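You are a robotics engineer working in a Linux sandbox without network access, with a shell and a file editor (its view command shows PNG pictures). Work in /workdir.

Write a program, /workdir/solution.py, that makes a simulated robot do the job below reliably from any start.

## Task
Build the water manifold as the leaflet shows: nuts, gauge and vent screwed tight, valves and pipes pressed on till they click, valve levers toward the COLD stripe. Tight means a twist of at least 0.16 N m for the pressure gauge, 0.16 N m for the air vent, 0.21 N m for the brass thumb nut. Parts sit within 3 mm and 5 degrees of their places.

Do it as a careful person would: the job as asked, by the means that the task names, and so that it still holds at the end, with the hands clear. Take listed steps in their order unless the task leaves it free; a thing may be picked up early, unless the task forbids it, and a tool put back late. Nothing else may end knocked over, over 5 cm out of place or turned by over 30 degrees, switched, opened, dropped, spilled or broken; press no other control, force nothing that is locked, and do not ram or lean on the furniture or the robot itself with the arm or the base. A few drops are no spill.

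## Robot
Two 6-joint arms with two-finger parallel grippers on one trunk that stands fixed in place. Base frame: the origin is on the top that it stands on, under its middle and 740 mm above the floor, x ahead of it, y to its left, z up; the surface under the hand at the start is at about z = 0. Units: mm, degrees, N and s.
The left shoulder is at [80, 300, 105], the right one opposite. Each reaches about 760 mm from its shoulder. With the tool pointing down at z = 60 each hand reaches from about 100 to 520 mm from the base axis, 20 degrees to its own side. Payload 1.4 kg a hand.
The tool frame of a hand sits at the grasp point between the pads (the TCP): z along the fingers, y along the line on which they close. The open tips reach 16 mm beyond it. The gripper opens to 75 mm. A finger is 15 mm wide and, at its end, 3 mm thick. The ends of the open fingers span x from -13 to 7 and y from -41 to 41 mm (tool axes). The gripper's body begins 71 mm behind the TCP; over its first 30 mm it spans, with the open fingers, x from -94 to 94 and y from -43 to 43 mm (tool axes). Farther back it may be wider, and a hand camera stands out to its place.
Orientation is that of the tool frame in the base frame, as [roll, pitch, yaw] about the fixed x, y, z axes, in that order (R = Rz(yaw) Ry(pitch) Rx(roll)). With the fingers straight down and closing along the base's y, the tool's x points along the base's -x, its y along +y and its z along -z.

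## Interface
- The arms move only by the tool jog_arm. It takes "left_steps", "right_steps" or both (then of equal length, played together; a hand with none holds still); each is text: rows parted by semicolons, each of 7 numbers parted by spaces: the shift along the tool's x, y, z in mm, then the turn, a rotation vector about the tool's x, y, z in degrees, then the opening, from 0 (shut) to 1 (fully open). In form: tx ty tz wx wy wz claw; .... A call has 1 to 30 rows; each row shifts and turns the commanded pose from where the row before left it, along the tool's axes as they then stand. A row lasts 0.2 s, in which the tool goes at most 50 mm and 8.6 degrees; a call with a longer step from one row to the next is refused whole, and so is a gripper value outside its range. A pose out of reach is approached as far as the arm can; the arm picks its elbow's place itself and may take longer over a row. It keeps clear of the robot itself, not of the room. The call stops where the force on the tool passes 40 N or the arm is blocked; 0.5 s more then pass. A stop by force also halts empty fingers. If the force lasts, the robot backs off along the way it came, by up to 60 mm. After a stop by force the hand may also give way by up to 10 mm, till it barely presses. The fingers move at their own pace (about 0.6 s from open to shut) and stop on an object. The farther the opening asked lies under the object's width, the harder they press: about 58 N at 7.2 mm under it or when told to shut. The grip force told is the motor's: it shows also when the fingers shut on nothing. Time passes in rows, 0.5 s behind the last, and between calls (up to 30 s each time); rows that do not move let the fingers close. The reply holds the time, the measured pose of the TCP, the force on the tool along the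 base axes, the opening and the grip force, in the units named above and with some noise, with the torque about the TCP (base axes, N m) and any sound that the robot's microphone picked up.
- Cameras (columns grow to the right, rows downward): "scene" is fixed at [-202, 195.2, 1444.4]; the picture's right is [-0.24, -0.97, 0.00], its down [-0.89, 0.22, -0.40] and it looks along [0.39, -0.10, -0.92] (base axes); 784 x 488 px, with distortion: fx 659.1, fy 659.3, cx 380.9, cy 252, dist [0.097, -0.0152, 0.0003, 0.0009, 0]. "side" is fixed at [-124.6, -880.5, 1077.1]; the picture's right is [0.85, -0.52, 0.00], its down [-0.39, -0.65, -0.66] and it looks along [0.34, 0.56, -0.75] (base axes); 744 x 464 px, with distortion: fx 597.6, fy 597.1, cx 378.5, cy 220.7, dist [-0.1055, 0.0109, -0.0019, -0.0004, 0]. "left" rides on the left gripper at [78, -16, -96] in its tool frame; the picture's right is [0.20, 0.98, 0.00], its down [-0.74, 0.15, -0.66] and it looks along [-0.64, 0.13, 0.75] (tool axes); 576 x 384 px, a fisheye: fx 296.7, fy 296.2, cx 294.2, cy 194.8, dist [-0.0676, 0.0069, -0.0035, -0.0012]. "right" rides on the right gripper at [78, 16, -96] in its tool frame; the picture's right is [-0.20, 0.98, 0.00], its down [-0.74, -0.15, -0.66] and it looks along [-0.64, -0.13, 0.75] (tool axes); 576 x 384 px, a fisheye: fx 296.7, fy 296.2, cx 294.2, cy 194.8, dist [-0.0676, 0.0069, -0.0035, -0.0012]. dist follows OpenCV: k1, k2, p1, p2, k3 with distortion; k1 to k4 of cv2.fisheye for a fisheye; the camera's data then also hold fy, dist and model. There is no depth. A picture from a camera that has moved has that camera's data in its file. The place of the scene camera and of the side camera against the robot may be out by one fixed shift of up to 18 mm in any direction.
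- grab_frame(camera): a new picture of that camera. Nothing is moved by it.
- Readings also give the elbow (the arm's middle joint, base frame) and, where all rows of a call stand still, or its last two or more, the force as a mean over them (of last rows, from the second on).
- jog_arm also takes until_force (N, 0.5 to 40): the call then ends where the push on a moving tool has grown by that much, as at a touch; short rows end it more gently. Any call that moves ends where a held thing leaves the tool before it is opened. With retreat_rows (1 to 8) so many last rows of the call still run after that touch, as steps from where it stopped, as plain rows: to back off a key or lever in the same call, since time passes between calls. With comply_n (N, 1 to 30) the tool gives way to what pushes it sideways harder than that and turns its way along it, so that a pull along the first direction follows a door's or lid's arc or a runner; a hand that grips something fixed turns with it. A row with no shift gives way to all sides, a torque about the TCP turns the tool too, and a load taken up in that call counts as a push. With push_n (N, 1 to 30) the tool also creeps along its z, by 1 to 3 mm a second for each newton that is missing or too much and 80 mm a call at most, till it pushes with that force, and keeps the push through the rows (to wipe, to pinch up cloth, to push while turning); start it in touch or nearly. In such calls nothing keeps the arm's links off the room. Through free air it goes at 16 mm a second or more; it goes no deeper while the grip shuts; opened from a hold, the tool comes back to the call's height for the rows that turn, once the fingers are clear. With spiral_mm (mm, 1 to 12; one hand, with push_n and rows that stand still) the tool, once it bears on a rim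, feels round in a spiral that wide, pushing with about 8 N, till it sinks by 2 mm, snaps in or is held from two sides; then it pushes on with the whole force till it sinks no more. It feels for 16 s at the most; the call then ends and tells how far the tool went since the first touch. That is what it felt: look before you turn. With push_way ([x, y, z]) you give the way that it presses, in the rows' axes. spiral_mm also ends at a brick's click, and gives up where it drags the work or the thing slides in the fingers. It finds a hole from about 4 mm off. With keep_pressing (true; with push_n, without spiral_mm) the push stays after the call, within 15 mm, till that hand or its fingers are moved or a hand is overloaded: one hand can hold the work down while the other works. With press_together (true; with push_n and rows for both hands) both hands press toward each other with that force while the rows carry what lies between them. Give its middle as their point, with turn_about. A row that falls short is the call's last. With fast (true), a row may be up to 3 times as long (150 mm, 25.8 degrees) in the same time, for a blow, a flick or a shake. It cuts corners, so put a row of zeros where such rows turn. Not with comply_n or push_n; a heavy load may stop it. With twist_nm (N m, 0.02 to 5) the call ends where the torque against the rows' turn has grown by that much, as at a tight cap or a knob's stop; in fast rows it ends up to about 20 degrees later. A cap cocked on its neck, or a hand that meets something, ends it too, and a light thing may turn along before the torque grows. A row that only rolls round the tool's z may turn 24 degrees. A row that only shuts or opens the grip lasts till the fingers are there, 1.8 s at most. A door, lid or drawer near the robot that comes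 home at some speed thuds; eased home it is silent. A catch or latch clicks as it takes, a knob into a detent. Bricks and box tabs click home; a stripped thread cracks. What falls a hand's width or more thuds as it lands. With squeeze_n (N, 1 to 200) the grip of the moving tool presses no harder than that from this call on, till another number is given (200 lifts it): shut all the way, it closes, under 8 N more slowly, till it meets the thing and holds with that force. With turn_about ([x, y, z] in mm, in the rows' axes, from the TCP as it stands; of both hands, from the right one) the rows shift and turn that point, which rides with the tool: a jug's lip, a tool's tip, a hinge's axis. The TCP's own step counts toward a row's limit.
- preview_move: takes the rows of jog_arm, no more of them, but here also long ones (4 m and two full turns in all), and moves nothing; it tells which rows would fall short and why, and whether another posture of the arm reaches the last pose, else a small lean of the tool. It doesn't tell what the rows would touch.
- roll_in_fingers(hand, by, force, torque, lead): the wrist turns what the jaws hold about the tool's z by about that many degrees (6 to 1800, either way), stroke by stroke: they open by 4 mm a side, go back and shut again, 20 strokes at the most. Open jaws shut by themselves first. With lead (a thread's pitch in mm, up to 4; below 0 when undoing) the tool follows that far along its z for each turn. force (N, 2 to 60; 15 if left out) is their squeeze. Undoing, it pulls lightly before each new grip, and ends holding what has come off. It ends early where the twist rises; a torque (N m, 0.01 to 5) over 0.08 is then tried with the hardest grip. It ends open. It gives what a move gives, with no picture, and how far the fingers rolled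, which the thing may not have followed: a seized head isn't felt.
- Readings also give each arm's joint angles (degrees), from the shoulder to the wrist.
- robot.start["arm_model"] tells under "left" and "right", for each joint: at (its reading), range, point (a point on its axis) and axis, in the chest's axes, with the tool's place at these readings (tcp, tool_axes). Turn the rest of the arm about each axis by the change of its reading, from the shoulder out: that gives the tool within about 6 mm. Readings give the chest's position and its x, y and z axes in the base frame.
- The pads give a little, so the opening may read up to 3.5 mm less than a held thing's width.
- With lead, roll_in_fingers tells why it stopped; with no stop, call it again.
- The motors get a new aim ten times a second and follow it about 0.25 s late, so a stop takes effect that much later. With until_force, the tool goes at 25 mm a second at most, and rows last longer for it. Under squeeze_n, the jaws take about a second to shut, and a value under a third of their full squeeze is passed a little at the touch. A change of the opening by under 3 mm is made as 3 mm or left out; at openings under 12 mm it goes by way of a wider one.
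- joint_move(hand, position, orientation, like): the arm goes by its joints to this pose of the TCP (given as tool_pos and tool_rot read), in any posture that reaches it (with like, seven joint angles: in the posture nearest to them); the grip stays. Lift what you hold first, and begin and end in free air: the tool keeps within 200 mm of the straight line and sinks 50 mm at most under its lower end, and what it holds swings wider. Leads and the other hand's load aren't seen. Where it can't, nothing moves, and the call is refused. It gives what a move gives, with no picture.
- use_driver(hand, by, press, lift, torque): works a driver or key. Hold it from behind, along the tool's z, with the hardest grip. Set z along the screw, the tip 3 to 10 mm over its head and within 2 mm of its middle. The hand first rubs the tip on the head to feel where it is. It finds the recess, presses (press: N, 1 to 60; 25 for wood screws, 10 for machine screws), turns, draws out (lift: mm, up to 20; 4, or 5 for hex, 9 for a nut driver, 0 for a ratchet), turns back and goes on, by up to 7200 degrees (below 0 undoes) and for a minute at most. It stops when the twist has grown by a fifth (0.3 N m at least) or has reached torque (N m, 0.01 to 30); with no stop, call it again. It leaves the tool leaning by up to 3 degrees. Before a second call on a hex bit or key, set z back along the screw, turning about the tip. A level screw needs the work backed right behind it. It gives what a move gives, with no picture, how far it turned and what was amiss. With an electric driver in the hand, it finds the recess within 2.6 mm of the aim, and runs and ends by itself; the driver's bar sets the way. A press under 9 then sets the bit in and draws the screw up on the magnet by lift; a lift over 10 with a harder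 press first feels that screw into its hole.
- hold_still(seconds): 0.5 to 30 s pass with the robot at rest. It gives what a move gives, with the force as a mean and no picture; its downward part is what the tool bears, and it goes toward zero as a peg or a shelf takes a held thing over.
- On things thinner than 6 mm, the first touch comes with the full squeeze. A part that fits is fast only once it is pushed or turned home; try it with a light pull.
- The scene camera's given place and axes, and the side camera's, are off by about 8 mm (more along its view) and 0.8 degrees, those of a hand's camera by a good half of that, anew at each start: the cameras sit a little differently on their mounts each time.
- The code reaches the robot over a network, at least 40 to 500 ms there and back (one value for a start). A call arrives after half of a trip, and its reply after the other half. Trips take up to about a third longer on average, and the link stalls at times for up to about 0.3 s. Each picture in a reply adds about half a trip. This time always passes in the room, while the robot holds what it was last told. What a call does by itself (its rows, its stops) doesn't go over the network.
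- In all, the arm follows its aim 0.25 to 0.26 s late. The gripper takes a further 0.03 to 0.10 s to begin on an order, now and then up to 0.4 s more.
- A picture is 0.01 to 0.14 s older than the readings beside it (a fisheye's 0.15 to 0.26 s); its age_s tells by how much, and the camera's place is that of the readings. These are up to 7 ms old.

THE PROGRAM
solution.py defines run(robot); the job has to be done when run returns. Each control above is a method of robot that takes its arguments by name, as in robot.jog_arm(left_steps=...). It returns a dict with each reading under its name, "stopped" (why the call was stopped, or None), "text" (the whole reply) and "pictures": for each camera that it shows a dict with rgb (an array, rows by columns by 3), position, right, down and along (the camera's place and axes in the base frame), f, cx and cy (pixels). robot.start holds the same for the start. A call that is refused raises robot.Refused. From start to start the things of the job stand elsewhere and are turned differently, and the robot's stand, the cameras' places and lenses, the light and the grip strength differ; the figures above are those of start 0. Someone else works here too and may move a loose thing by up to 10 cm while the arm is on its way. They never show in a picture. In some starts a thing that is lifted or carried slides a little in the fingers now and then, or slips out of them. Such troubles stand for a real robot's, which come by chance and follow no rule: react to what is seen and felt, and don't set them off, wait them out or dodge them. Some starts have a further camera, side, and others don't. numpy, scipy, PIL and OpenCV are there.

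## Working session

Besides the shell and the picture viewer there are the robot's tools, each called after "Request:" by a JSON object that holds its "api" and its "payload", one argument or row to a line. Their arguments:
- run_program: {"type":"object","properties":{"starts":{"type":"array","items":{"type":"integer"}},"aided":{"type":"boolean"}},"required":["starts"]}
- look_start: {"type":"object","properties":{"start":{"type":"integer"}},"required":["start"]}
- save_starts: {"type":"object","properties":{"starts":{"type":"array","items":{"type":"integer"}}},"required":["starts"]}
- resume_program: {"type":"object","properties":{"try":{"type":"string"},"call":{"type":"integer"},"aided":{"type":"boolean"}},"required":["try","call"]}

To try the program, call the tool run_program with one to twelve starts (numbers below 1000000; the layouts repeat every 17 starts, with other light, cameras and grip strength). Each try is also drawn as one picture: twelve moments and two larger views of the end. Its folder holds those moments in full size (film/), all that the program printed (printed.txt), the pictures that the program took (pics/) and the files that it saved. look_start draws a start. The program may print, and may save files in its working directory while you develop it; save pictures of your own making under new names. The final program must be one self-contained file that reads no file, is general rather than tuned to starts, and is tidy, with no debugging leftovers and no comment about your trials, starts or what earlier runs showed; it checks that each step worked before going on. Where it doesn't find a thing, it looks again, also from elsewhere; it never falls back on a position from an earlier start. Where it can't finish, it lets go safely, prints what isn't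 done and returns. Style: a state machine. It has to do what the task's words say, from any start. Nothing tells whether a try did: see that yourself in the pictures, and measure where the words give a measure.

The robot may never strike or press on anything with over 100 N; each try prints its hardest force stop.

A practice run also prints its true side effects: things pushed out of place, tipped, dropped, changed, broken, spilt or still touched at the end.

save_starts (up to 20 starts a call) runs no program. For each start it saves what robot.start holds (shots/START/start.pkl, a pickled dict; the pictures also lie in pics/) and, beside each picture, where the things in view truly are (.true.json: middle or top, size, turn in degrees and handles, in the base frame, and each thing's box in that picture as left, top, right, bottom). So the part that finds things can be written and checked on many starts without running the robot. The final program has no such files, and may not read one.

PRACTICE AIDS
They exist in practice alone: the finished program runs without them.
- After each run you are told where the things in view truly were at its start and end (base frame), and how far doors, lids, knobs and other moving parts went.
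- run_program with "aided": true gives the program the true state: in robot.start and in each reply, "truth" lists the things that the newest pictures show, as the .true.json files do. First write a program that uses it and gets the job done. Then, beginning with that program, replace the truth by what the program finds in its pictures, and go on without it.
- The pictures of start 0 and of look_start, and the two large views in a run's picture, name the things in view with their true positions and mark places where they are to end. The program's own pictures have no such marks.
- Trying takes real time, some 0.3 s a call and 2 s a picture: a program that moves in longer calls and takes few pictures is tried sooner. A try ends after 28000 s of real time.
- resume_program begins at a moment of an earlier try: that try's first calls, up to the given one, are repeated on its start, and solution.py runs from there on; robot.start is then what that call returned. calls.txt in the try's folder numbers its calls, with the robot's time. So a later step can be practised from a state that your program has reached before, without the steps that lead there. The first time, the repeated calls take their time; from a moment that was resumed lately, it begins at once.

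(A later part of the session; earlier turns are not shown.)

```bash
cd /workdir && cat src/07_recognition.py; cat tools/world.py; cat tools/ed.py; cat build.py; cat tools/all.sh
```

```text
# ------------------------------------------------------------------------------- recognition

def square(size):
    return np.ones((size, size), np.uint8)


def shoulder_range(places):
    return np.minimum(*(norm(places[..., :2] - shoulder(side)[:2]) for side in SIDE.values()))


def in_workspace(places):
    return (places[..., 0] > 20) & (shoulder_range(places) < 740) & (shoulder_range(places) > 80)


class Evidence:
    """For each colour, how much each pixel of a view speaks for or against a part being there."""

    def __init__(self, view):
        chances = view.chances.copy()
        chances[..., BRASS] = cv2.morphologyEx(view.chances[..., BRASS], cv2.MORPH_CLOSE, square(5))
        chances[..., RED:COPPER] = cv2.dilate(chances[..., RED:COPPER], square(3))
        chances = chances / np.float32(255)
        self.view, self.wood = view, chances[..., WOOD]
        self.votes = 1.4 * chances - 0.4 - 0.6 * self.wood[..., None] * (1 - chances)
        self.votes[..., GREY] += 0.5 * self.wood + 0.3 * chances[..., BLACK]
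        shade = sigmoid((view.tone[2] - 0.7 - np.log(view.rgb[..., 1] + np.float32(4))) / 0.1)
        self.votes[..., BLACK] = np.maximum(self.votes[..., BLACK], 1.2 * shade * self.wood - 1)
        self.open = view.inside(np.moveaxis(np.indices(self.wood.shape)[::-1], 0, -1), 1)
        self.hide(~self.open | view.mask(view.cover, 4))
        self.uncovered, self.raw_votes = self.open.copy(), self.votes.copy()

    def hide(self, mask):
        self.open &= ~mask
        self.votes[mask] = 0

    def show(self, mask):
        """Counts pixels again whose known bodies are in fact covered by a part."""
        mask = mask & self.uncovered
        self.open |= mask
        self.votes[mask] = self.raw_votes[mask]

    def explain(self, bodies):
        """Sets aside the colours of known bodies, but not those of what may lie on them."""
        mask = self.view.mask(bodies, 2)
        self.open &= ~mask
        self.votes[mask] = self.votes[mask].clip(0)
        for colour in range(GREY, COPPER + 1):
            own = [([solid for solid in solids if solid.colour == colour], T) for solids, T in bodies]
            self.votes[self.view.mask(own, 3), colour] = 0

    def seeds(self, colour, reach):
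        """Pixel places spread over the patches of one colour that lie on the table within reach."""
        patch = (self.votes[..., colour] > 0.2).astype(np.uint8)
        if colour in (BLACK, GREY):
            patch = cv2.morphologyEx(cv2.morphologyEx(patch, cv2.MORPH_CLOSE, square(3)), cv2.MORPH_OPEN, square(3))
        _, labels, stats, centres = cv2.connectedComponentsWithStats(patch)
        sizes = norm(self.view.on_level(centres, 15.0) - self.view.eye) / self.view.focal[0]
        found = []
        for k in np.flatnonzero(stats[1:, 4] * sizes[1:] ** 2 > (80 if colour in NAMES else 150)) + 1:
            pixels = np.argwhere(labels == k)[:, ::-1].astype(np.float32)
            count = int(len(pixels) * sizes[k] ** 2 / 900)
            found.append(centres[k])
            if 1 < count < 9:
                cv2.setRNGSeed(0)
                found += list(cv2.kmeans(pixels, count, None, (3, 8, 1.0), 1, cv2.KMEANS_PP_CENTERS)[2])
        found = np.array(found, float).reshape(-1, 2)
        places = self.view.on_level(found, 15.0)
        return found[(self.view.rays(found)[:, 2] < -0.3) & in_workspace(places)
                     & (norm(places - self.view.eye) < reach)]

    def weigh(self, kind, poses, offsets=np.zeros((1, 2)), most=220):
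        """For each pose and each shift in the picture: the area that speaks for it, shows, and faces us."""
        step = slice(None, None, max(1, len(kind.skin.points) // most))
        skin, view = kind.skin, self.view
        points = apply(poses, skin.points[step])
        facing = (skin.normals[step] @ np.swapaxes(poses[:, :3, :3], 1, 2) * unit(view.eye - points)).sum(-1)
        weights = np.maximum(facing, 0) * skin.areas[step] * step.step
        if kind.radius < 50:
            ways = (apply(inv(poses), [view.eye])[:, 0] - kind.middle) @ Skin.WAYS.T
            weights *= np.array([skin.exposed(int(way))[step] for way in ways.argmax(1)])
        uv = (view.project(points)[:, None] + offsets[:, None] + 0.5).astype(np.int32)
        rows, columns = np.clip(uv[..., 1], 0, len(self.open) - 1), np.clip(uv[..., 0], 0, self.open.shape[1] - 1)
        votes = (self.votes[rows, columns, skin.colours[step]] * weights[:, None]).sum(-1)
        return votes, (self.open[rows, columns] * weights[:, None]).sum(-1), weights.sum(-1)

    def guess(self, kind, seed, mark, rest):
        """The best pose of one rest that puts a mark near a seed, its votes, and their share of its area."""
        upright = abs(rest[2, 2]) > 0.99
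        yaws = np.arange(0, 1 if kind.round and upright else 180 if kind is CLAMP else 360, kind.yaw_step)
        poses = turn("z", yaws) @ rest
        marks = apply(poses, [mark])[:, 0]
        place = self.view.on_level(seed, marks[0, 2])
        poses[:, :3, 3] += place - marks
        stride = 5.0 * self.view.focal[0] / norm(place - self.view.eye)
        for steps in ((-1, 0, 1), (-1.8, -1.2, -0.6, 0, 0.6, 1.2, 1.8)):
            offsets = grid(steps, steps) * stride
            votes, shown, whole = self.weigh(kind, poses, offsets)
            poses, (i, j) = poses[np.argsort(-votes.max(1))[:3]], np.unravel_index(votes.argmax(), votes.shape)
        moved = self.view.on_level(seed + offsets[j], place[2]) - place
        return shift(*moved) @ poses[0], votes[i, j], votes[i, j] / max(shown[i, j], 0.6 * whole[i])

    def on_wood(self, kind, T):
        """Whether a thing is ringed by the table, which the pictures on the leaflet are not."""
        around = self.view.project(ring(kind.radius + 12, 0, 36, apply(T, kind.middle)))
        known = self.view.inside(around) & (sample(self.open.astype(np.uint8), around[None])[0] > 0)
        return known.sum() < 10 or sample(self.wood, around[None])[0, known].mean() > 0.3


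class Sighting:
    """A part's fitted pose in a view, and how well the colours there bear it out."""

    def __init__(self, evidence, kind, found):
        self.kind, self.fit, self.pose = kind, found, found.pose
        self.centre = apply(found.pose, kind.middle)
        self.support, shown, whole = (float(x.flat[0]) for x in evidence.weigh(kind, found.pose[None], most=600))
        self.visible, self.share = shown / whole, self.support / max(shown, 0.5 * whole)
        nearness = min(1.0, (240 / norm(self.centre - evidence.view.eye)) ** 0.7)
        self.refuted = self.visible > 0.6 and self.share < 0.15 - 1.2 * (1 - nearness)
        self.quality = found.score * np.clip(self.share / 0.55, 0, 1) * min(1.0, 0.3 + self.visible) * nearness

    @property
    def worth(self):
        return self.support * self.fit.score ** 2

    @property
    def clear(self):
        return self.share > 0.38 and self.fit.score > 0.45

    @property
    def sure(self):
        return self.share > 0.42 and self.fit.score > 0.6


def examine(evidence, kind, T, others=(), reaches=(10, 6, 3, 2)):
    """Fits a loose part's outline from a rough pose."""
    height, lean = (5.0, 8.0) if kind in (CLAMP, VENT, GAUGE) else (2.5, 3.0)
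    prior = belief(T, (25, 25, height), (lean, lean, 15))
    return Sighting(evidence, kind, fit(evidence.view, kind.solids, T, prior, others, reaches))


def fit_plate(view, solids, T):
    """Fits the plate, with what is on it, from a pose that may be a few centimetres off."""
    poses, offsets = T @ turn("z", np.arange(-8, 9, 2.0)), grid(*[np.arange(-48, 49, 4.0)] * 2)
    votes = Evidence(view).weigh(PLATE, poses, offsets, 300)[0]
    i, j = np.unravel_index(votes.argmax(), votes.shape)
    T = shift(*(view.on_level(view.project(T[:3, 3]) + offsets[j], T[2, 3]) - T[:3, 3])) @ poses[i]
    return fit(view, solids, T, belief(T, 30, 6), reaches=(25, 14, 8, 5, 3, 2, 2))


def recognise(evidence, kinds, others=(), reach=2500.0, reaches=(8, 5, 3, 2)):
    """All parts of these kinds that a view shows, the clearest first. They are hidden in the evidence."""
    tried, sightings = [], []
    for colour in sorted({colour for kind in kinds for colour, _ in kind.marks}):
        for seed in evidence.seeds(colour, reach):
            guesses = [(kind, *evidence.guess(kind, seed, mark, rest)) for kind in kinds
                       for c, mark in kind.marks if c == colour for rest in kind.rests]
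            for kind, T, _, _ in sorted((g for g in guesses if g[3] > 0.25), key=lambda g: -g[2])[:3]:
                if not any(kind is other and max(gap(T, pose)) < 6 for other, pose in tried):
                    tried.append((kind, T))
                    sightings.append(examine(evidence, kind, T, others, reaches))
    found = []
    for sighting in sorted(sightings, key=lambda s: -s.worth):
        sighting = Sighting(evidence, sighting.kind, sighting.fit)
        if sighting.clear and evidence.on_wood(sighting.kind, sighting.pose):
            found.append(sighting)
            evidence.hide(evidence.view.mask([(sighting.kind.solids, sighting.pose)], 2))
    return found


def spot_plate(views):
    """The plate's rough pose from the view that shows it best, or None."""
    found = [sighting for view in views for sighting in recognise(Evidence(view), [PLATE])]
    return levelled(max(found, key=lambda sighting: sighting.worth).pose) if found else None
"offline stand-in for the sim: python world.py START [troubles]"
import pickle,numpy as np,json,sys,importlib.util,os,time,cv2,shutil
N=int(sys.argv[1]); os.environ['START']=str(N); TROUBLE=len(sys.argv)>2 and sys.argv[2]=='t'
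D=f'/workdir/off/{N}'; shutil.rmtree(D,ignore_errors=True); os.makedirs(D); shutil.copy(os.environ.get('PROG','/workdir/solution.py'),D+'/solution.py'); os.chdir(D)
spec=importlib.util.spec_from_file_location('sol',D+'/solution.py'); S=importlib.util.module_from_spec(spec); sys.modules['sol']=S; spec.loader.exec_module(S)
from sol import *
rng=np.random.default_rng(N)
RGB=np.array([[121,97,70],[135,122,106],[30,26,22],[135,44,36],[46,64,118],[125,86,28],[100,47,20],[190,176,158],[70,64,58]],np.float32)
def report(*a): S.say('   WORLD',*a)
class Thing:
    def __init__(s,kind,pose,hole=None): s.kind,s.pose,s.hole,s.step,s.turned,s.snapped,s.torque=kind,pose,hole,None,0.,False,0.; s.snap=rng.uniform(14,30)
    @property
    def rise(s):
        j=s.step.joint
        return 0. if j.way=='lay' else 1.3*max(s.turns-s.turned/360,0) if j.way=='screw' else 0. if s.snapped else 2.
def tpose(t,z=0): return shift(*t['centre'][:2],z)@turn('z',t['yaw'])
LEAF={0:(555,-135,295,720),1:(570,-145,290,720),5:(560,-55,380,760),13:(545,-215,215,650)}
class R:
    class Refused(Exception): pass
    def __init__(s,n):
        s.start=pickle.load(open(f'/workdir/shots/{n}/start.pkl','rb')); truth=json.load(open(f'/workdir/shots/{n}/pics/000_scene.true.json'))['things']
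        s.r=dict(s.start); s.t=0; s.things=[]; s.steps=leaflet(); s.seen=set(); s.cpu=time.process_time(); s.fixed=[]; s.calls=0
        for t in truth:
            m=t['name']; c=RED if 'red' in m.split() else BLUE; z=max(t['foot_top_z'][0],0)
            if 'backplate' in m: s.plate=tpose(t)
            elif 'pipe' in m: s.rack=tpose(t)@shift(55,-24); s.things+=[Thing(PIPES[c],s.rack@shift(x,y,8),1) for c,x,y in RACK_HOLES]
            elif 'manifold bar' in m: s.things.append(Thing(BARS[c],tpose(t)@shift(-9.2)))
            elif 'clamp' in m:
                T=turn('y',t['tilt']) if t['tilt']>30 else turn('x',t['tilt']); T=shift(*t['centre'])@turn('z',t['yaw'])@T@shift(z=-6); s.things.append(Thing(CLAMP,T))
                if z>5: s.fixed.append(([box((-60,60),(-90,90),(0,z),WOOD)],tpose(t)))
            elif 'nut' in m: s.things.append(Thing(NUT,tpose(t)))
            elif 'gauge' in m: s.things.append(Thing(GAUGE,tpose(t,z)@GAUGE.rests[2*(t['tilt']>90)]))
            elif 'vent' in m: s.things.append(Thing(VENT,shift(*t['centre'])@turn('z',t['yaw']+90)@turn('y',t['tilt'])@shift(z=-27.5)))
            elif 'valve' in m: s.things.append(Thing(VALVES[c],tpose(t)@shift(-6)@turn('z',90)@VALVES[c].rests[1]))
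        pts=np.vstack([apply(t.pose,t.kind.hull) for t in s.things]+[apply(s.plate,PLATE.hull),apply(s.rack,RACK_WOOD[0].points)])
        best=max(((min(pts[np.abs(pts[:,1]-y)<225,0].max(),600)*-1-abs(y-60)*.02,y) for y in range(-200,300,20)))
        x,y0,y1,yw=LEAF.get(n,(max(545,-best[0]+10),best[1]-212,best[1]+212,max(pts[:,1].max()+70,420))); s.yw=yw
        s.fixed+=[([Solid([(x+k*187+d,y,k*300) for k in (0,1) for y in (y0,y1) for d in (0,8+(1-k)*180)],7)],np.eye(4)),(RACK_WOOD,s.rack),(PLATE.solids,s.plate)]
        s.H={}
        for h,side in SIDE.items():
            T=shift(*s.r[h+'_tool_pos']); T[:3,:3]=Rotation.from_euler('xyz',s.r[h+'_tool_rot'],degrees=True).as_matrix(); p=s.start['pictures'][h]
            H=s.H[h]=type('H',(),{})(); H.side,H.aim,H.q,H.w,H.squeeze,H.slack,H.held,H.name=side,T,inverse(side,T),75.,58.,0.,None,h; H.qa=H.q
            H.arm=Arm(side,Arm.USUAL+Arm.SPREAD*rng.normal(0,.9,12)); H.mount=inv(T)@given_pose(p); H.true_mount=H.mount@twist(rng.normal(0,1,6)*[2,2,2,.2,.2,.2]); H.cmd=75.
        s.rays={}; s.pics0={k:dict(v) for k,v in s.start['pictures'].items()}
        s.start=dict(s.start,pictures={k:s.grab_frame(k)['pictures'][k] for k in ('scene','left','right')})
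    def bodies(s): return s.fixed+[(t.kind.solids,t.pose) for t in s.things]
    def tool(s,H,q=None): return H.arm.tool(H.q if q is None else q,H.slack)
    def grab_frame(s,camera):
        c0=time.process_time(); p=dict(s.pics0[camera]); H=s.H.get(camera); pose=s.tool(H)@H.true_mount if H else shift(5,-8,6)@given_pose(p)
        if camera not in s.rays:
            v=View(p,np.eye(4),np.array([.2,-.28,4.6])); uv=np.moveaxis(np.indices(p['rgb'].shape[:2])[::-1],0,-1); s.rays[camera]=v,v.rays(uv.astype(float)).astype(np.float32),v.inside(uv,-1)
        v,rays,ins=s.rays[camera]; eye=pose[:3,3]; d=rays@pose[:3,:3].T.astype(np.float32); depth=-eye[2]/np.minimum(d[...,2],-1e-4); P=eye+d*depth[...,None]
        im=RGB[np.where((P[...,0]>800)|(P[...,0]<-120)|(P[...,1]>s.yw)|(P[...,1]<s.yw-1600),8,0)]
        bodies=s.bodies()+[(STAND,np.eye(4))]
        for G in s.H.values():
            bodies.append((gripper_solids(round(G.w)),s.tool(G))); bodies+=arm_bodies(G.side,G.q)[:2 if G is H else 6]
        for solids,T in bodies:
            seen=inv(pose)@T; o=inv(seen)[:3,3]
            for so in solids:
                X=apply(seen,np.vstack(so.pieces)); X=X[X[:,2]>.05*norm(X)]
                if not len(X): continue
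                uv=v.pixel(X); (a,b),(c,e)=np.maximum(uv.min(0)-6,0).astype(int),np.maximum(uv.max(0)+7,0).astype(int); r=rays[b:e,a:c]
                if not r.size: continue
                slope=r@(so.planes[:,:3]@seen[:3,:3].T).T.astype(np.float32); slope[slope==0]=1e-9; t=-(so.planes[:,:3]@o+so.planes[:,3]).astype(np.float32)/slope; en=np.where(slope>0,-1e9,t); k=en.argmax(-1); en=en.max(-1)
                hit=(en<np.where(slope>0,t,1e9).min(-1))&(en>0)&(en<depth[b:e,a:c]); depth[b:e,a:c][hit]=en[hit]
                im[b:e,a:c][hit]=RGB[so.colour]*(.88+.12*(so.planes[:,:3]@T[2,:3])[k[hit]])[:,None]
        im=cv2.GaussianBlur(im*ins[...,None],(0,0),.8)+rng.standard_normal(im.shape,np.float32)*2; p['rgb']=im.clip(0,255).astype(np.uint8)
        if H: G=forward(H.side,H.q)@H.mount; p.update(position=G[:3,3],right=G[:3,0],down=G[:3,1],along=G[:3,2])
        s.t+=.4; s.cpu+=time.process_time()-c0; return dict(pictures={camera:p})
    def seat_for(s,th,pose):
        for st in s.steps:
            if st.kind is th.kind and not any(o.step is st for o in s.things if o is not th):
                seat=s.plate@st.seat; rel=inv(seat)@pose@th.kind.symmetries; rel=rel[rel[:,2,2]>.97]
                if not len(rel): continue
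                L={'b':128,'c':0}.get(th.kind.name.split()[-1][0],0); e=norm(apply(rel,[(L,0,0),(-L,0,0)])[...,:2]-[(L,0),(-L,0)]).max(1)+1e-4*np.abs(heading(rel[:,:3,0])); k=e.argmin()
                if L: e[k]=max(np.abs(apply(rel[k],[(L,0,0),(-L,0,0)])[:,1]).max(),abs(rel[k,0,3])*.7)
                if e[k]<12: return st,e[k],rel[k],th.kind.symmetries[k] if len(rel)==len(th.kind.symmetries) else None
        return None
    def move(s,H,qa):
        th=H.held; fr=FRICTION_LEAD*(1+rng.normal(0,.06,6)); q0=H.q; heard=[]
        J=jacobian(H.side,q0+H.arm.zeros,apply(H.grasp,th.kind.middle) if th else FINGERTIP)
        def at(f,m=0): a=qa+(J[:,2]*(f-(th.kind.weight if th else 0))+J[:,5]*m)/STIFFNESS; return np.clip(q0,a-fr,a+fr)
        def solve(g,lo,hi):
            for _ in range(14): mid=(lo+hi)/2; lo,hi=(mid,hi) if g(mid)<0 else (lo,mid)
            return hi
        f=m=0.; floor=None; top=None; T0=s.tool(H)
        if th:
            if th.step is None:
                near=s.seat_for(th,T0@H.grasp)
                if near:
                    st,e,rel,_=near; nxt=s.seat_for(th,s.tool(H,at(0))@H.grasp)
                    if nxt and nxt[2][2,3]<st.joint.entry-2.5 and rel[2,3]>st.joint.entry-3 and min(e,nxt[1])<st.joint.play+.2:
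                        th.step=st; th.turns=st.joint.turns+rng.uniform(-.3,.3); th.turned=0.; report('in',th.kind.name,round(e,1))
                        if th.kind in VALVES.values() and abs(heading(rel[:3,0]))>4: report('YAW',heading(rel[:3,0]))
                    elif rel[2,3]>st.joint.entry-6: floor=st.seat[2,3]+st.joint.entry-2.5
            feet=lambda q: apply(s.tool(H,q)@H.grasp,[(0,0,0),th.kind.middle*UP*2])[:,2].min()
            if th.step:
                floor=th.step.seat[2,3]+th.rise-2
                if th.turned>100 or th.snapped: top=floor+3.5
                if th.step.joint.way=='screw':
                    ang=lambda q: th.turned+wrap(heading(T0[:3,1])-heading(s.tool(H,q)[:3,1])); tq=lambda q: max(ang(q)-th.turns*360,0)*.03
                    if tq(at(0))>0 and ang(at(0))>th.turned-.01:
                        c=(s.plate@th.step.seat)[:3,3]; ah=np.subtract(*H.arm.solve(np.array([turned_about(c,-UP)@T0,T0]))); drive=lambda d: STIFFNESS*ah@(qa-q0-ah*d-np.sign(ah)*fr); cap=H.squeeze*H.w*.5e-3
                        res=lambda d: min(max(th.turned+d-th.turns*360,0)*.03,cap); d=solve(lambda d:res(d)-drive(d),0,30) if drive(0)>res(0) else 0
                        th.torque=max(th.torque,res(d)); th.turned=min(th.turned+d,th.turns*360+th.torque/.03); H.q=q0+ah*d; H.f=0; th.pose=s.tool(H)@H.grasp; return heard
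                    else: th.turned=max(ang(at(0)),0)
            elif floor is None: floor=-1.5+(8 if th.hole else 0); feet=lambda q: apply(s.tool(H,q)@H.grasp,th.kind.hull)[:,2].min()
        elif H.w<5:
            tip=apply(T0,FINGERTIP); feet=lambda q: apply(s.tool(H,q),FINGERTIP)[2]
            th2=next((o for o in s.things if o.step and norm(o.pose[:2,3]-tip[:2])<9 and abs(tip[2]-o.pose[2,3]-o.kind.top)<12),None)
            if th2: floor=th2.pose[2,3]+th2.kind.top
        if floor is not None and feet(at(0,m))<floor: f=solve(lambda f:feet(at(f,m))-floor,0,120)
        if top is not None and feet(at(0,m))>top: f=solve(lambda f:feet(at(f,m))-top,-120,0)
        o=th or (H.w<5 and floor is not None and th2)
        if o and o.step and o.step.joint.way=='press' and not o.snapped and f>o.snap: o.snapped=True; heard.append('snap'); o.pose=shift(z=-2)@o.pose
        q=at(f,m); H.slack=float(np.clip(H.slack-(q[0]-q0[0])/Arm.PLAY[0],-1,1)); H.q=q; H.f=f
        if th:
            th.pose=s.tool(H)@H.grasp
            if th.step and not th.snapped and th.turned<100 and feet(q)>th.step.seat[2,3]+th.step.joint.entry+1: th.step=None
            if th.hole and th.pose[2,3]>40: th.hole=None
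        for k in np.linspace(0,1,int(travel_cost(q0,q)/12)+2)[1:]: s.collide(H,q0+(q-q0)*k)
        return heard
    def collide(s,H,q):
        T=s.tool(H,q); groups=[('fingers',apply(T,finger_points(round(H.w)))),('body',apply(T,BODY_POINTS))]
        if H.held and not H.held.step and not H.held.hole and not s.seat_for(H.held,T@H.grasp): groups.append(('load',apply(T@H.grasp,H.held.kind.hull)))
        for what,P in groups:
            if P[:,2].min()<-2.5-2*(what=='load'): s.once(what,'table',P[:,2].min())
            if P[:,1].max()>s.yw+30: s.once(what,'wall',0)
            for name,solids,B,rad in [('fixed%d'%k,*b,400) for k,b in enumerate(s.fixed)]+[(t.kind.name,t.kind.solids,t.pose,t.kind.radius*2) for t in s.things if t is not H.held]:
                if rad<400 and norm(P[0]-B[:3,3])>rad+200: continue
                X=apply(inv(B),P)
                for so in solids:
                    Y=X[norm(X-so.middle)<so.radius]
                    if len(Y):
                        d=-(Y@so.planes[:,:3].T+so.planes[:,3]).max(1).min()
                        if d>1.5: s.once(what,name,d)
    def once(s,a,b,d):
        if (a,b,int(s.t/15)) not in s.seen: s.seen.add((a,b,int(s.t/15))); report('HIT',a,b,round(d,1),S.caller()[:-2])
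    def grip(s,H,cmd):
        T=s.tool(H)
        if H.held and cmd>H.w+1: s.drop(H)
        if not H.held and cmd<H.w:
            for th in s.things:
                X=apply(inv(T)@th.pose,th.kind.skin.points if th.kind.radius<100 else grid(np.arange(-100,100,4.),(-12.4,12.4),(3,9,15,21,27))); X=X[(X[:,2]<16)&(X[:,2]>-25)&(X[:,0]<8)&(X[:,0]>-8-.7*(14-X[:,2]))&(np.abs(X[:,1])<H.w/2+3)]
                if len(X)>3 and np.ptp(X[:,1])>max(cmd,6):
                    w=np.ptp(X[:,1]); mid=(X[:,1].max()+X[:,1].min())/2; H.held,H.w=th,w-1; H.grasp=shift(y=-mid)@inv(T)@th.pose
                    if abs(mid)>3.5: report('off-centre grip',th.kind.name,round(mid,1))
                    return
        if not H.held: H.w=cmd
    def drop(s,H):
        th,H.held=H.held,None
        if th.step:
            seat=s.plate@th.step.seat; rel=inv(seat)@th.pose@th.kind.symmetries; rel=rel[rel[:,2,2].argsort()[::-1][:max(1,(rel[:,2,2]>.5).sum())]]; yaw=heading(rel[:,:3,0]); th.pose=seat@shift(z=th.rise)@turn('z',yaw[np.abs(yaw).argmin()]*(th.kind.radius<50)); return
        if th.hole: return
        low=apply(th.pose,th.kind.hull)[:,2].min(); T=th.pose
        if th.kind.round and abs(T[2,2])<.97: T=T@turn('z',heading(T[2,:2])+180)
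        poses,rests=T@th.kind.symmetries,np.array(th.kind.rests[:th.kind.plain_rests]); le=angle_between(poses[:,None,2,:3],rests[:,2,:3])
        if th.kind is CLAMP: le[:,1]+=20
        i,j=np.unravel_index(le.argmin(),le.shape); c=apply(poses[i],th.kind.middle); T=turned_about(c,swing(poses[i,:3,:3]@rests[j,2,:3],UP))@poses[i]; th.pose=on_table(th.kind.solids,T)
        if low>6:
            report('FELL',th.kind.name,round(low)); 
            for _ in range(300):
                T=shift(*rng.normal(0,50+_/3,2))@th.pose; P=apply(T,th.kind.hull)
                if grown(height_map([b for b in s.bodies() if b[1] is not th.pose]),5)[cells(P[:,:2])].max()<1: th.pose=T; break
    def jog_arm(s,fast=False,squeeze_n=None,twist_nm=None,**k):
        c0=time.process_time(); s.t+=c0-s.cpu; heard=[]; stopped=None; s.calls+=1
        (key,text),=k.items(); H=s.H[key[:-6]]; rows=np.array([r.split() for r in text.split(';')],float); m=3 if fast else 1
        assert len(rows)<=30 and np.isfinite(rows).all()
        if (norm(rows[:,:3])>50*m).any() or (norm(rows[:,3:6])>8.6*m).any() or rows[:,6].max()>1: report('REFUSED',norm(rows[:,:3]).max(),norm(rows[:,3:6]).max()); raise s.Refused('long step')
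        if squeeze_n: H.squeeze=min(squeeze_n,58)
        for x in rows:
            if abs(x[6]*75-H.cmd)>.5: H.cmd=x[6]*75; s.grip(H,H.cmd); s.t+=.6*(not x[:6].any() or np.abs(x[:6]).max()<.01)
            H.aim=H.aim@twist(x[:6]); qa=inverse(H.side,H.aim)
            if margin(qa)<-.3: s.once('aim','unreachable',margin(qa)); qa=np.clip(np.where(np.isnan(qa),H.qa,qa),*LIMITS.T)
            for u in (.5,1): heard+=s.move(H,H.qa+(qa-H.qa)*u)
            H.qa=qa; s.t+=.2
            if H.f>40: stopped='force'; H.aim,H.qa=forward(H.side,H.q),H.q; break
            if TROUBLE and H.held and not H.held.step and fast and rng.random()<.012:
                if rng.random()<.35: s.drop(H); H.w=0; stopped='the held thing left the tool'; H.aim,H.qa=forward(H.side,H.q),H.q; break
                x=rng.normal(0,1,6)*[2,0,2,0,5,0]; H.grasp=twist(x)@H.grasp; report('SLID',x)
        if TROUBLE and fast and not H.held and rng.random()<.05:
            th=min((t for t in s.things if not t.step and not t.hole),key=lambda t:norm(t.pose[:2,3]-s.tool(H)[:2,3]),default=None)
            for _ in range(30 if th else 0):
                T=shift(*unit(rng.normal(0,1,2))*rng.uniform(50,100))@th.pose; P=apply(T,th.kind.hull)
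                if in_workspace(P).all() and grown(height_map([b for b in s.bodies() if b[1] is not th.pose]+[(gripper_solids(75),s.tool(H))]*int(s.tool(H)[2,3]<70)),8)[cells(P[:,:2])].max()<1: th.pose=T; report('MOVED',th.kind.name); break
        T=forward(H.side,H.q); h=H.name; s.t+=.7
        s.r.update({h+'_tool_pos':T[:3,3].round(1).tolist(),h+'_tool_rot':Rotation.from_matrix(T[:3,:3]).as_euler('xyz',degrees=True).round(1).tolist(),h+'_grip_width':round(H.w,1),h+'_wrist_force':[0,0,H.f]})
        s.cpu=time.process_time(); return dict(s.r,stopped=stopped,time_s=s.t,text=(stopped or '')+'\n'+('heard: snap' if heard else ''))
r=R(N%17); t=time.time()
if os.environ.get('FROM'): exec(open('/workdir/tools/'+os.environ['FROM']).read())
else: S.run(r)
bad=[f'{t.kind.name}:{"loose" if not t.step else round(t.torque,2)}' for t in r.things if not t.step or t.step.joint.way=='press' and not t.snapped or t.torque<t.step.joint.torque]
txt=open('say.txt').read()
print(f'RESULT {N} robot {r.t:.0f}s calls {r.calls} real {time.time()-t:.0f}s bad {bad} setbacks {txt.count("##")} hits {txt.count("HIT")} stops {txt.count("stop at")} torques',[round(t.torque,2) for t in r.things if t.torque])
def sub(p,a,b,n=1):
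    import glob
    p=glob.glob('/workdir/src/'+p+'*')[0] if not p.startswith('/') else p; s=open(p).read(); assert a in s,(p,a); open(p,'w').write(s.replace(a,b) if n==0 else s.replace(a,b,n))
def cut(p,a,b,new):
    import glob
    p=glob.glob('/workdir/src/'+p+'*')[0] if not p.startswith('/') else p; s=open(p).read(); i=s.index(a); j=s.index(b,i) if b else len(s); open(p,'w').write(s[:i]+new+s[j:])
import glob,sys
def build(extra=(),out='/workdir/solution.py'):
    s=''.join(open(f).read() for f in sorted(glob.glob('/workdir/src/[0-9]*.py'))+list(extra))
    open(out,'w').write(s)
if __name__=='__main__':
    build(out='/workdir/tools/S.py')
    if len(sys.argv)>1: build([] if sys.argv[1]=='final' else ['/workdir/exp/'+a+'.py' for a in sys.argv[1:]])
#!/bin/bash
# all.sh JOBS FLAG starts...   (runs the program as built with 'lab' only)
j=$1; f=$2; shift 2; cd /workdir/tools; mkdir -p ../off; cat ../src/[0-9]*.py ../exp/lab.py > ../off/prog.py
printf '%s\n' "$@" | xargs -P $j -I{} sh -c "PROG=/workdir/off/prog.py nice -n 19 timeout 3000 python world.py {} $f > ../off/{}.out 2>&1"
```

```bash
cd /workdir; cat exp/b1.py; cat tools/t35.py; ls; ls runs 2>/dev/null | tail
```

```text
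print=say
MOST_ROBOT_SECONDS=800.0
def run(robot):
    n=startno()%17; job=Job(robot); S_=job.bench.steps
    skip={'A':[],'B':[2,4],'C':[2,3,4,5,6,7,10,13,16,19]}['A' if n in (5,8,9,14) else 'B' if n in (3,10,1,15) else 'C']
    for k in skip: S_[k].done=True
    strip={5:[4],8:[5],9:[5],14:[4],3:[7],10:[7],1:[6],15:[6]}.get(n,[])
    @after(Fitter,'tighten')
    def _(s,r,hand,step,centre,width,span):
        if step.fast and S_.index(step) in strip:
            say('   STRIP TEST')
            for torque in (.5,.65,.8,1.0,1.2,1.45):
                for _ in range(3):
                    gave,left=hand.wring(centre,torque)
                    if 'heard' in hand.reply['text'] or hand.reply['stopped']: return
                if left<.4*torque: return
    job.run()
import re,sys
for r in sys.argv[1:]:
    print('==',r); out=[]; turned=0
    for l in open(f'/workdir/runs/{r}/say.txt'):
        t=l[1:l.index(']')] if l[0]=='[' else ''
        m=re.search(r'stroke lag (\S+) off (\[.*\]) w (\S+) turned (\d+) M (\S+)',l)
        if m:
            if int(m[4])>600: out.append(f'\n[{t}] S{m[4]} lag{m[1]} {m[2]} w{m[3]} M{m[5]} |')
        m=re.search(r'wring (\S+) gave (\S+) left (\S+) M (\S+)',l)
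        if m: out.append(f'{m[1]}:({m[2]},{m[3]},{m[4]})')
        if re.search('STRIP|##|!|FASTEN',l) and out: out.append('\n'+l.strip()[:110])
    print(' '.join(out))
build.py
dev
exp
off
old
pics
runs
shots
solution.py
src
start0
tools
v
013_start58
013_start59
013_start60
013_start61
013_start64
013_start65
013_start66
014_start56
014_start58
014_start66
```

```bash
cd /workdir && ls runs | grep 013 | tr '\n' ' '; python tools/t35.py 013_start56 013_start59 013_start54 | cut -c1-700 | head -90
```

```text
013_start51 013_start52 013_start53 013_start54 013_start56 013_start58 013_start59 013_start60 013_start61 013_start64 013_start65 013_start66 == 013_start56

== 013_start59

[520] S666 lag1.5 [1.0, 1.2, 1.6] w25.6 M0.01 | 
[532] S865 lag1.3 [0.0, -0.4, 1.2] w27.1 M0.06 | 
[545] S1063 lag1.3 [0.1, -0.3, 0.9] w26.6 M0.06 | 
[558] S1262 lag1.4 [-0.0, 0.5, 1.0] w25.6 M0.05 | 
[570] S1461 lag1.4 [-0.0, -0.3, 1.1] w27.1 M0.03 | 
[583] S1659 lag1.2 [0.1, -0.2, 0.5] w26.6 M0.07 | 0.46:(1.7,-0.05,0.06) 0.46:(1.2,0.17,0.07) 0.46:(1.3,0.09,0.07) 
[598] S1862 lag1.5 [0.3, 0.7, 0.5] w25.6 M0.04 | 0.46:(1.5,0.01,0.1) 0.46:(1.5,0.04,0.08) 0.46:(1.6,-0.01,0.08) 
[612] S2061 lag1.6 [-4.0, -5.9, 0.7] w25.8 M0.11 | 0.46:(0.0,0.33,0.43) 0.46:(0.1,0.43,0.34) 0.46:(0.0,0.38,0.39) 0.46:(0.1,0.44,0.32) 
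[621]    STRIP TEST 0.50:(0.0,0.33,0.39) 0.50:(-0.0,0.33,0.41) 0.50:(0.2,0.32,0.38) 0.65:(0.5,0.37,0.44) 0.65:(0.4,0.52,0.39) 0.65:(0.4,0.49,0.43) 0.80:(0.8,0.55,0.46) 0.80:(0.9,0.47,0.4) 0.80:(0.8,0.46,0.46) 1.00:(1.2,0.52,0.47) 1.00:(1.8,0.39,0.5) 1.00:(1.5,0.50,0.5) 1.20:(1.8,0.55,0.55) 1.20:(2.2,0.45,0.56) 1.20:(1.6,0.58,0.62) 1.45:(2.7,0.56,0.53) 1.45:(2.0,0.82,0.62) 1.45:(2.1,0.80,0.66) 
[669] FASTEN 4:nut 
[726] S667 lag1.2 [0.9, 0.4, -0.8] w27.4 M0.02 | 
[739] S870 lag1.2 [-0.4, 0.3, -0.7] w25.6 M0.07 | 
[751] S1074 lag1.3 [-0.3, 0.3, -1.0] w27.4 M0.04 | 
[764] S1278 lag1.4 [0.8, 0.0, -0.0] w25.6 M0.09 | 
[776] S1481 lag2.8 [2.8, -0.9, -0.8] w26.2 M0.22 | 
[789] S1684 lag0.9 [14.9, -5.5, -0.8] w11.8 M-0.01 | 
[790]    ! ['screw_down', 'withdraw', 'relax'] stopped in row 2 (right hand): the held thing left the tool; th 
[793]   ## Setback the nut is not between the fingers 
[793] Setback in state FASTEN: the nut is not between the fingers 
[793] FASTEN 4:nut 
[811]    ! ['fasten', 'screw_down', 'sweep'] stopped in row 11 (right hand): the held thing left the tool; the 
[811] S1684 lag140.0 [2.6, -2.6, -1.0] w25.6 M0.15 | 
[822]    ! ['fasten', 'screw_down', 'sweep'] stopped in row 25 (right hand): the held thing left the tool; the 
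[822] S1749 lag26.1 [21.2, 2.8, -1.0] w0.0 M-0.04 | 
[825]   ## Setback the nut is not between the fingers 
[825] Setback in state FASTEN: the nut is not between the fingers
== 013_start54
```

```bash
cd /workdir && python tools/t35.py 013_start51 013_start52 013_start53 013_start58 013_start60 013_start64 013_start65 013_start66 013_start61 | cut -c1-420 | grep -v "Setback in" | head -120
```

```text
== 013_start51

== 013_start52

[582] S613 lag1.2 [0.0, -0.5, -3.2] w27.3 M0.08 | 
[596] S817 lag1.2 [0.2, 0.2, -3.0] w25.5 M0.09 | 
[610] S1021 lag1.4 [-0.1, -0.4, -2.8] w27.3 M0.06 | 
[624] S1224 lag1.4 [0.1, -0.3, -1.6] w25.5 M0.1 | 
[638] S1428 lag1.2 [1.2, -0.1, -2.4] w27.3 M0.07 | 
[651] S1632 lag1.5 [-0.4, -0.9, -1.7] w25.5 M0.07 | 
[665] S1835 lag2.2 [0.7, 0.2, -1.9] w27.3 M0.05 | 0.46:(1.0,-0.18,0.07) 0.46:(0.8,-0.05,0.11) 0.46:(0.8,-0.19,0.09) 0.46:(1.0,-0.27,0.12) 0.46:(0.7,0.08,0.09) 
[683] S2042 lag3.2 [7.5, 6.8, -0.7] w25.5 M0.15 | 0.46:(0.3,0.12,0.21) 0.46:(0.3,-0.20,0.15) 0.46:(0.3,-0.03,0.13) 0.46:(0.5,-0.11,0.11) 0.46:(0.6,-0.20,0.2) 0.46:(0.5,-0.07,0.16) 0.46:(0.6,-0.04,0.18) 0.46:(0.4,0.12,0.2) 0.46:(0.5,0.07,0.19) 
[704]    ! ['fasten', 'screw_down', 'sweep'] stopped in row 19 (left hand): the held thing left the tool; the  
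[704] S2244 lag80.3 [7.3, -21.2, -1.6] w0.0 M-0.01 | 
[708]   ## Setback the nut is not between the fingers 
[708] FASTEN 5:nut 0.46:(0.5,0.26,0.3) 0.46:(0.2,0.26,0.3) 0.46:(0.3,0.23,0.31) 0.46:(0.3,0.30,0.36) 0.46:(0.2,0.30,0.38) 0.46:(0.2,0.40,0.31) 0.46:(0.1,0.43,0.31) 0.46:(0.3,0.28,0.32) 0.46:(0.2,0.36,0.28) 0.46:(0.3,0.33,0.31) 0.46:(0.3,0.25,0.34) 0.46:(0.2,0.35,0.3) 0.46:(0.1,0.43,0.3) 0.46:(0.0,0.48,0.3) 
[798] FASTEN 7:gauge 
[847] S613 lag0.8 [-0.3, -0.0, -2.6] w38.5 M0.08 | 
[860] S817 lag1.2 [-0.0, 0.3, -2.8] w38.8 M0.09 | 
[873] S1021 lag2.4 [-1.6, 0.5, -4.7] w38.8 M0.21 | 0.35:(0.1,0.25,0.38) 0.35:(0.0,0.36,0.34) 0.35:(-0.0,0.30,0.37) 0.35:(0.0,0.35,0.35)
== 013_start53

== 013_start58

== 013_start60

[511] S614 lag0.9 [-0.5, 0.2, -1.2] w27.5 M0.06 | 
[524] S818 lag0.7 [-0.2, 0.4, -0.4] w25.5 M0.05 | 
[537] S1022 lag1.0 [-0.2, -0.2, -0.5] w27.5 M0.06 | 
[550] S1226 lag0.7 [-0.2, -0.3, -0.3] w25.7 M0.06 | 
[562] S1430 lag0.6 [-0.4, 0.5, 0.5] w27.5 M0.09 | 
[575] S1634 lag0.9 [-0.0, 0.1, 0.5] w25.7 M0.08 | 0.46:(0.7,0.27,0.06) 0.46:(0.7,0.33,0.04) 0.46:(0.5,0.32,0.1) 0.46:(0.6,0.28,0.11) 0.46:(0.8,0.24,0.09) 0.46:(0.5,0.35,0.08) 0.46:(0.5,0.37,0.07) 0.46:(0.8,0.20,0.08) 0.46:(0.7,0.28,0.09) 0.46:(0.4,0.39,0.08) 0.46:(0.5,0.30,0.04) 0.46:(0.7,0.29,0.05) 0.46:(0.8,0.26,0.08) 0.46:(0.7,0.29,0.06) 
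[601] S1847 lag0.8 [-0.6, -0.6, -0.1] w27.3 M0.1 | 0.46:(0.8,0.30,0.07) 0.46:(0.6,0.31,0.07) 0.46:(0.7,0.32,0.07) 0.46:(0.7,0.30,0.07) 0.46:(0.7,0.29,0.09) 0.46:(0.7,0.30,0.05) 0.46:(0.6,0.37,0.08) 0.46:(0.6,0.33,0.06) 0.46:(0.6,0.33,0.08) 0.46:(0.6,0.32,0.14) 0.46:(0.6,0.33,0.04) 0.46:(0.6,0.33,0.06) 0.46:(0.6,0.33,0.02) 0.46:(0.5,0.37,0.12) 
[628] S2052 lag2.3 [-0.9, 0.6, 0.2] w26.6 M0.19 | 0.46:(0.4,0.38,0.16) 0.46:(0.1,0.42,0.16) 0.46:(0.1,0.43,0.21) 
[637]    STRIP TEST 0.50:(0.2,0.45,0.13) 0.50:(0.1,0.48,0.2) 0.50:(0.1,0.48,0.19) 0.65:(0.5,0.54,0.23) 0.65:(0.6,0.47,0.24) 0.65:(0.5,0.56,0.2) 0.80:(1.1,0.56,0.23) 0.80:(1.2,0.49,0.19) 0.80:(1.3,0.50,0.14) 1.00:(2.0,0.54,0.12) 1.00:(2.7,0.45,-0.02) 1.00:(1.8,0.60,0.14) 1.20:(1.7,0.71,0.32) 1.20:(1.1,0.83,0.41) 1.20:(1.1,0.84,0.42) 1.45:(1.5,0.99,0.39) 1.45:(1.5,0.97,0.47) 1.45:(1.3,1.04,0.43) 
[697] FASTEN 4:nut 
[747] S613 lag1.0 [-1.1, 0.0, -3.4] w27.3 M0.05 | 
[760] S817 lag1.1 [-0.5, 0.7, -3.8] w25.7 M0.09 | 
[772] S1021 lag1.0 [-0.8, -0.7, -4.1] w27.5 M0.03 | 
[785] S1225 lag0.8 [-0.4, -0.3, -4.3] w25.5 M0.09 | 
[798] S1430 lag0.6 [-0.7, -0.6, -3.6] w27.5 M0.05 | 
[811] S1634 lag0.8 [0.2, 0.6, -4.0] w25.5 M0.09 | 0.46:(0.8,0.29,0.11) 0.46:(0.7,0.32,0.07) 0.46:(0.8,0.29,0.13) 0.46:(0.8,0.28,0.05) 0.46:(0.6,0.35,0.08) 0.46:(0.6,0.35,0.07) 0.46:(0.5,0.33,0.1)
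== 013_start64

== 013_start65

[544] S668 lag0.8 [0.7, -0.5, -2.3] w27.5 M0.02 | 
[557] S873 lag0.7 [-0.3, 0.5, -3.1] w25.6 M0.05 | 
[570] S1077 lag0.5 [0.4, 0.6, -3.0] w27.5 M0.06 | 
[583] S1281 lag0.7 [0.1, 0.2, -1.9] w25.6 M0.05 | 
[596] S1486 lag0.7 [0.1, 0.4, -1.9] w27.5 M0.05 | 
[608] S1690 lag0.3 [0.9, -0.2, -0.9] w25.6 M0.05 | 0.46:(2.2,-0.41,0.04) 0.46:(2.1,-0.20,0.06) 
[623] S1899 lag0.6 [-0.1, 1.4, -0.7] w27.2 M0.06 | 0.46:(2.0,-0.20,0.06) 0.46:(2.4,-0.51,0.06) 
[638] S2103 lag0.1 [6.0, -6.9, -0.9] w25.3 M0.11 | 0.46:(1.0,-0.19,0.36) 0.46:(0.8,-0.05,0.29) 0.46:(0.8,-0.22,0.34) 0.46:(0.6,-0.23,0.4) 0.46:(0.4,0.18,0.34) 0.46:(0.8,-0.06,0.38) 
[654]    ! ['fasten', 'screw_down', 'sweep'] stopped in row 19 (right hand): the held thing left the tool; the 
[654] S2308 lag76.4 [-23.7, -9.3, 6.7] w0.0 M-0.04 | 
[658]   ## Setback the nut is not between the fingers 
[658] FASTEN 5:nut 0.46:(0.2,0.41,0.32) 0.46:(0.0,0.42,0.36) 0.46:(0.1,0.44,0.34) 
[700]   ## Setback the blue valve is not made out 
[702]   ## Setback the blue valve is not made out 
[756] FASTEN 4:nut 
[810] S627 lag1.0 [-0.2, -0.7, -4.7] w26.6 M0.04 | 
[822] S801 lag1.2 [-0.1, -0.5, -5.1] w27.2 M0.06 | 
[834] S974 lag1.5 [1.8, 2.3, -4.8] w25.9 M0.07 | 
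[846] S1148 lag1.9 [1.0, 0.0, -4.6] w26.2 M0.19 | 
[858] S1321 lag1.3 [1.5, 1.6, -3.6] w25.9 M0.08 | 
[869] S1495 lag2.0 [-0.2, -1.0, -3.2] w27.5 M0.18 | 
[881] S1668 lag2.3 [-0.3, -1.4, -3.1] w27.5 M0.19 | 0.46:(1.8,-0.71,0.07) 0.46:(2.4,-1.11,0.02) 
[894] S1845 lag1.5 [-0.7, -3.5, -1.8] w25.6 M0.06 | 0.46:(2.1,-0.87,0.06) 0.46:(2.7,-1.09,0.02) 
[908]    ! ['fasten', 'screw_down', 'sweep'] stopped in row 26 (left hand): the held thing left the tool; the  
[908] S2019 lag-0.1 [-3.6, -20.4, -1.7] w0.0 M-0.01 | 
[912]   ## Setback the nut is not between the fingers 
== 013_start66

[425] S727 lag1.0 [-0.2, 0.6, -2.9] w25.7 M-0.08 | 
[438] S931 lag1.3 [-0.1, 0.8, -2.0] w27.4 M0.03 | 
[451] S1134 lag1.6 [0.3, 0.4, -2.2] w25.7 M0.05 | 
[463] S1338 lag1.6 [0.4, -0.0, -2.6] w27.4 M0.02 | 
[476] S1541 lag1.9 [-0.3, 1.2, -2.8] w25.7 M0.04 | 
[489] S1744 lag2.7 [-3.7, 3.2, -2.6] w25.9 M0.13 | 0.46:(1.4,-0.05,0.11) 0.46:(1.6,-0.22,0.07) 0.46:(1.5,-0.10,0.05) 
[505] S1951 lag2.4 [-0.7, 1.0, -1.5] w25.7 M0.11 | 0.46:(0.6,0.22,0.18) 0.46:(0.9,0.04,0.15) 0.46:(0.7,0.18,0.19) 0.46:(0.7,0.08,0.12) 0.46:(0.7,0.22,0.22) 0.46:(0.9,0.08,0.14) 
[522]    ! ['fasten', 'screw_down', 'sweep'] stopped in row 19 (right hand): the held thing left the tool; the 
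[522] S2154 lag80.2 [17.8, 10.9, -1.5] w0.0 M-0.03 | 
[526]   ## Setback the nut is not between the fingers 
[526] FASTEN 5:nut 0.46:(1.3,0.02,0.11) 0.46:(1.1,0.10,0.1) 0.46:(1.2,0.12,0.07) 0.46:(1.8,-0.00,-0.02) 
[548]    ! ['fasten', 'screw_down', 'sweep'] stopped in row 13 (right hand): the held thing left the tool; the 
[548] S2159 lag122.0 [5.0, 19.8, -1.7] w0.0 M0.01 | 
[552]   ## Setback the nut is not between the fingers 
[552] FASTEN 5:nut 0.46:(0.9,0.14,0.16) 0.46:(1.1,-0.01,0.16) 0.46:(1.2,0.06,0.08) 0.46:(1.4,0.04,0.08) 
[576]    ! ['fasten', 'screw_down', 'sweep'] stopped in row 26 (right hand): the held thing left the tool; the 
[576] S2164 lag16.8 [17.1, -6.4, -0.9] w0.6 M0.01 | 
[580]   ## Setback the nut is not between the fingers 
[580] FASTEN 5:nut 
[629] FASTEN 7:gauge 
[680] S613 lag1.2 [0.4, 0.2, -2.5] w39.3 M-0.01 | 
[692] S816 lag1.5 [0.2, -0.1, -2.5] w38.5 M0.1 | 
[705] S1020 lag2.2 [-3.1, 1.6, -4.8] w39.2 M0.18 | 0.35:(0.1,0.31,0.11) 0.35:(-0.0,0.33,0.15) 0.35:(0.0,0.35,0.16) 
[772]   ## Setback the vent does not go onto its seat 
[801]   ## Setback the vent does not go onto its seat
== 013_start61
```

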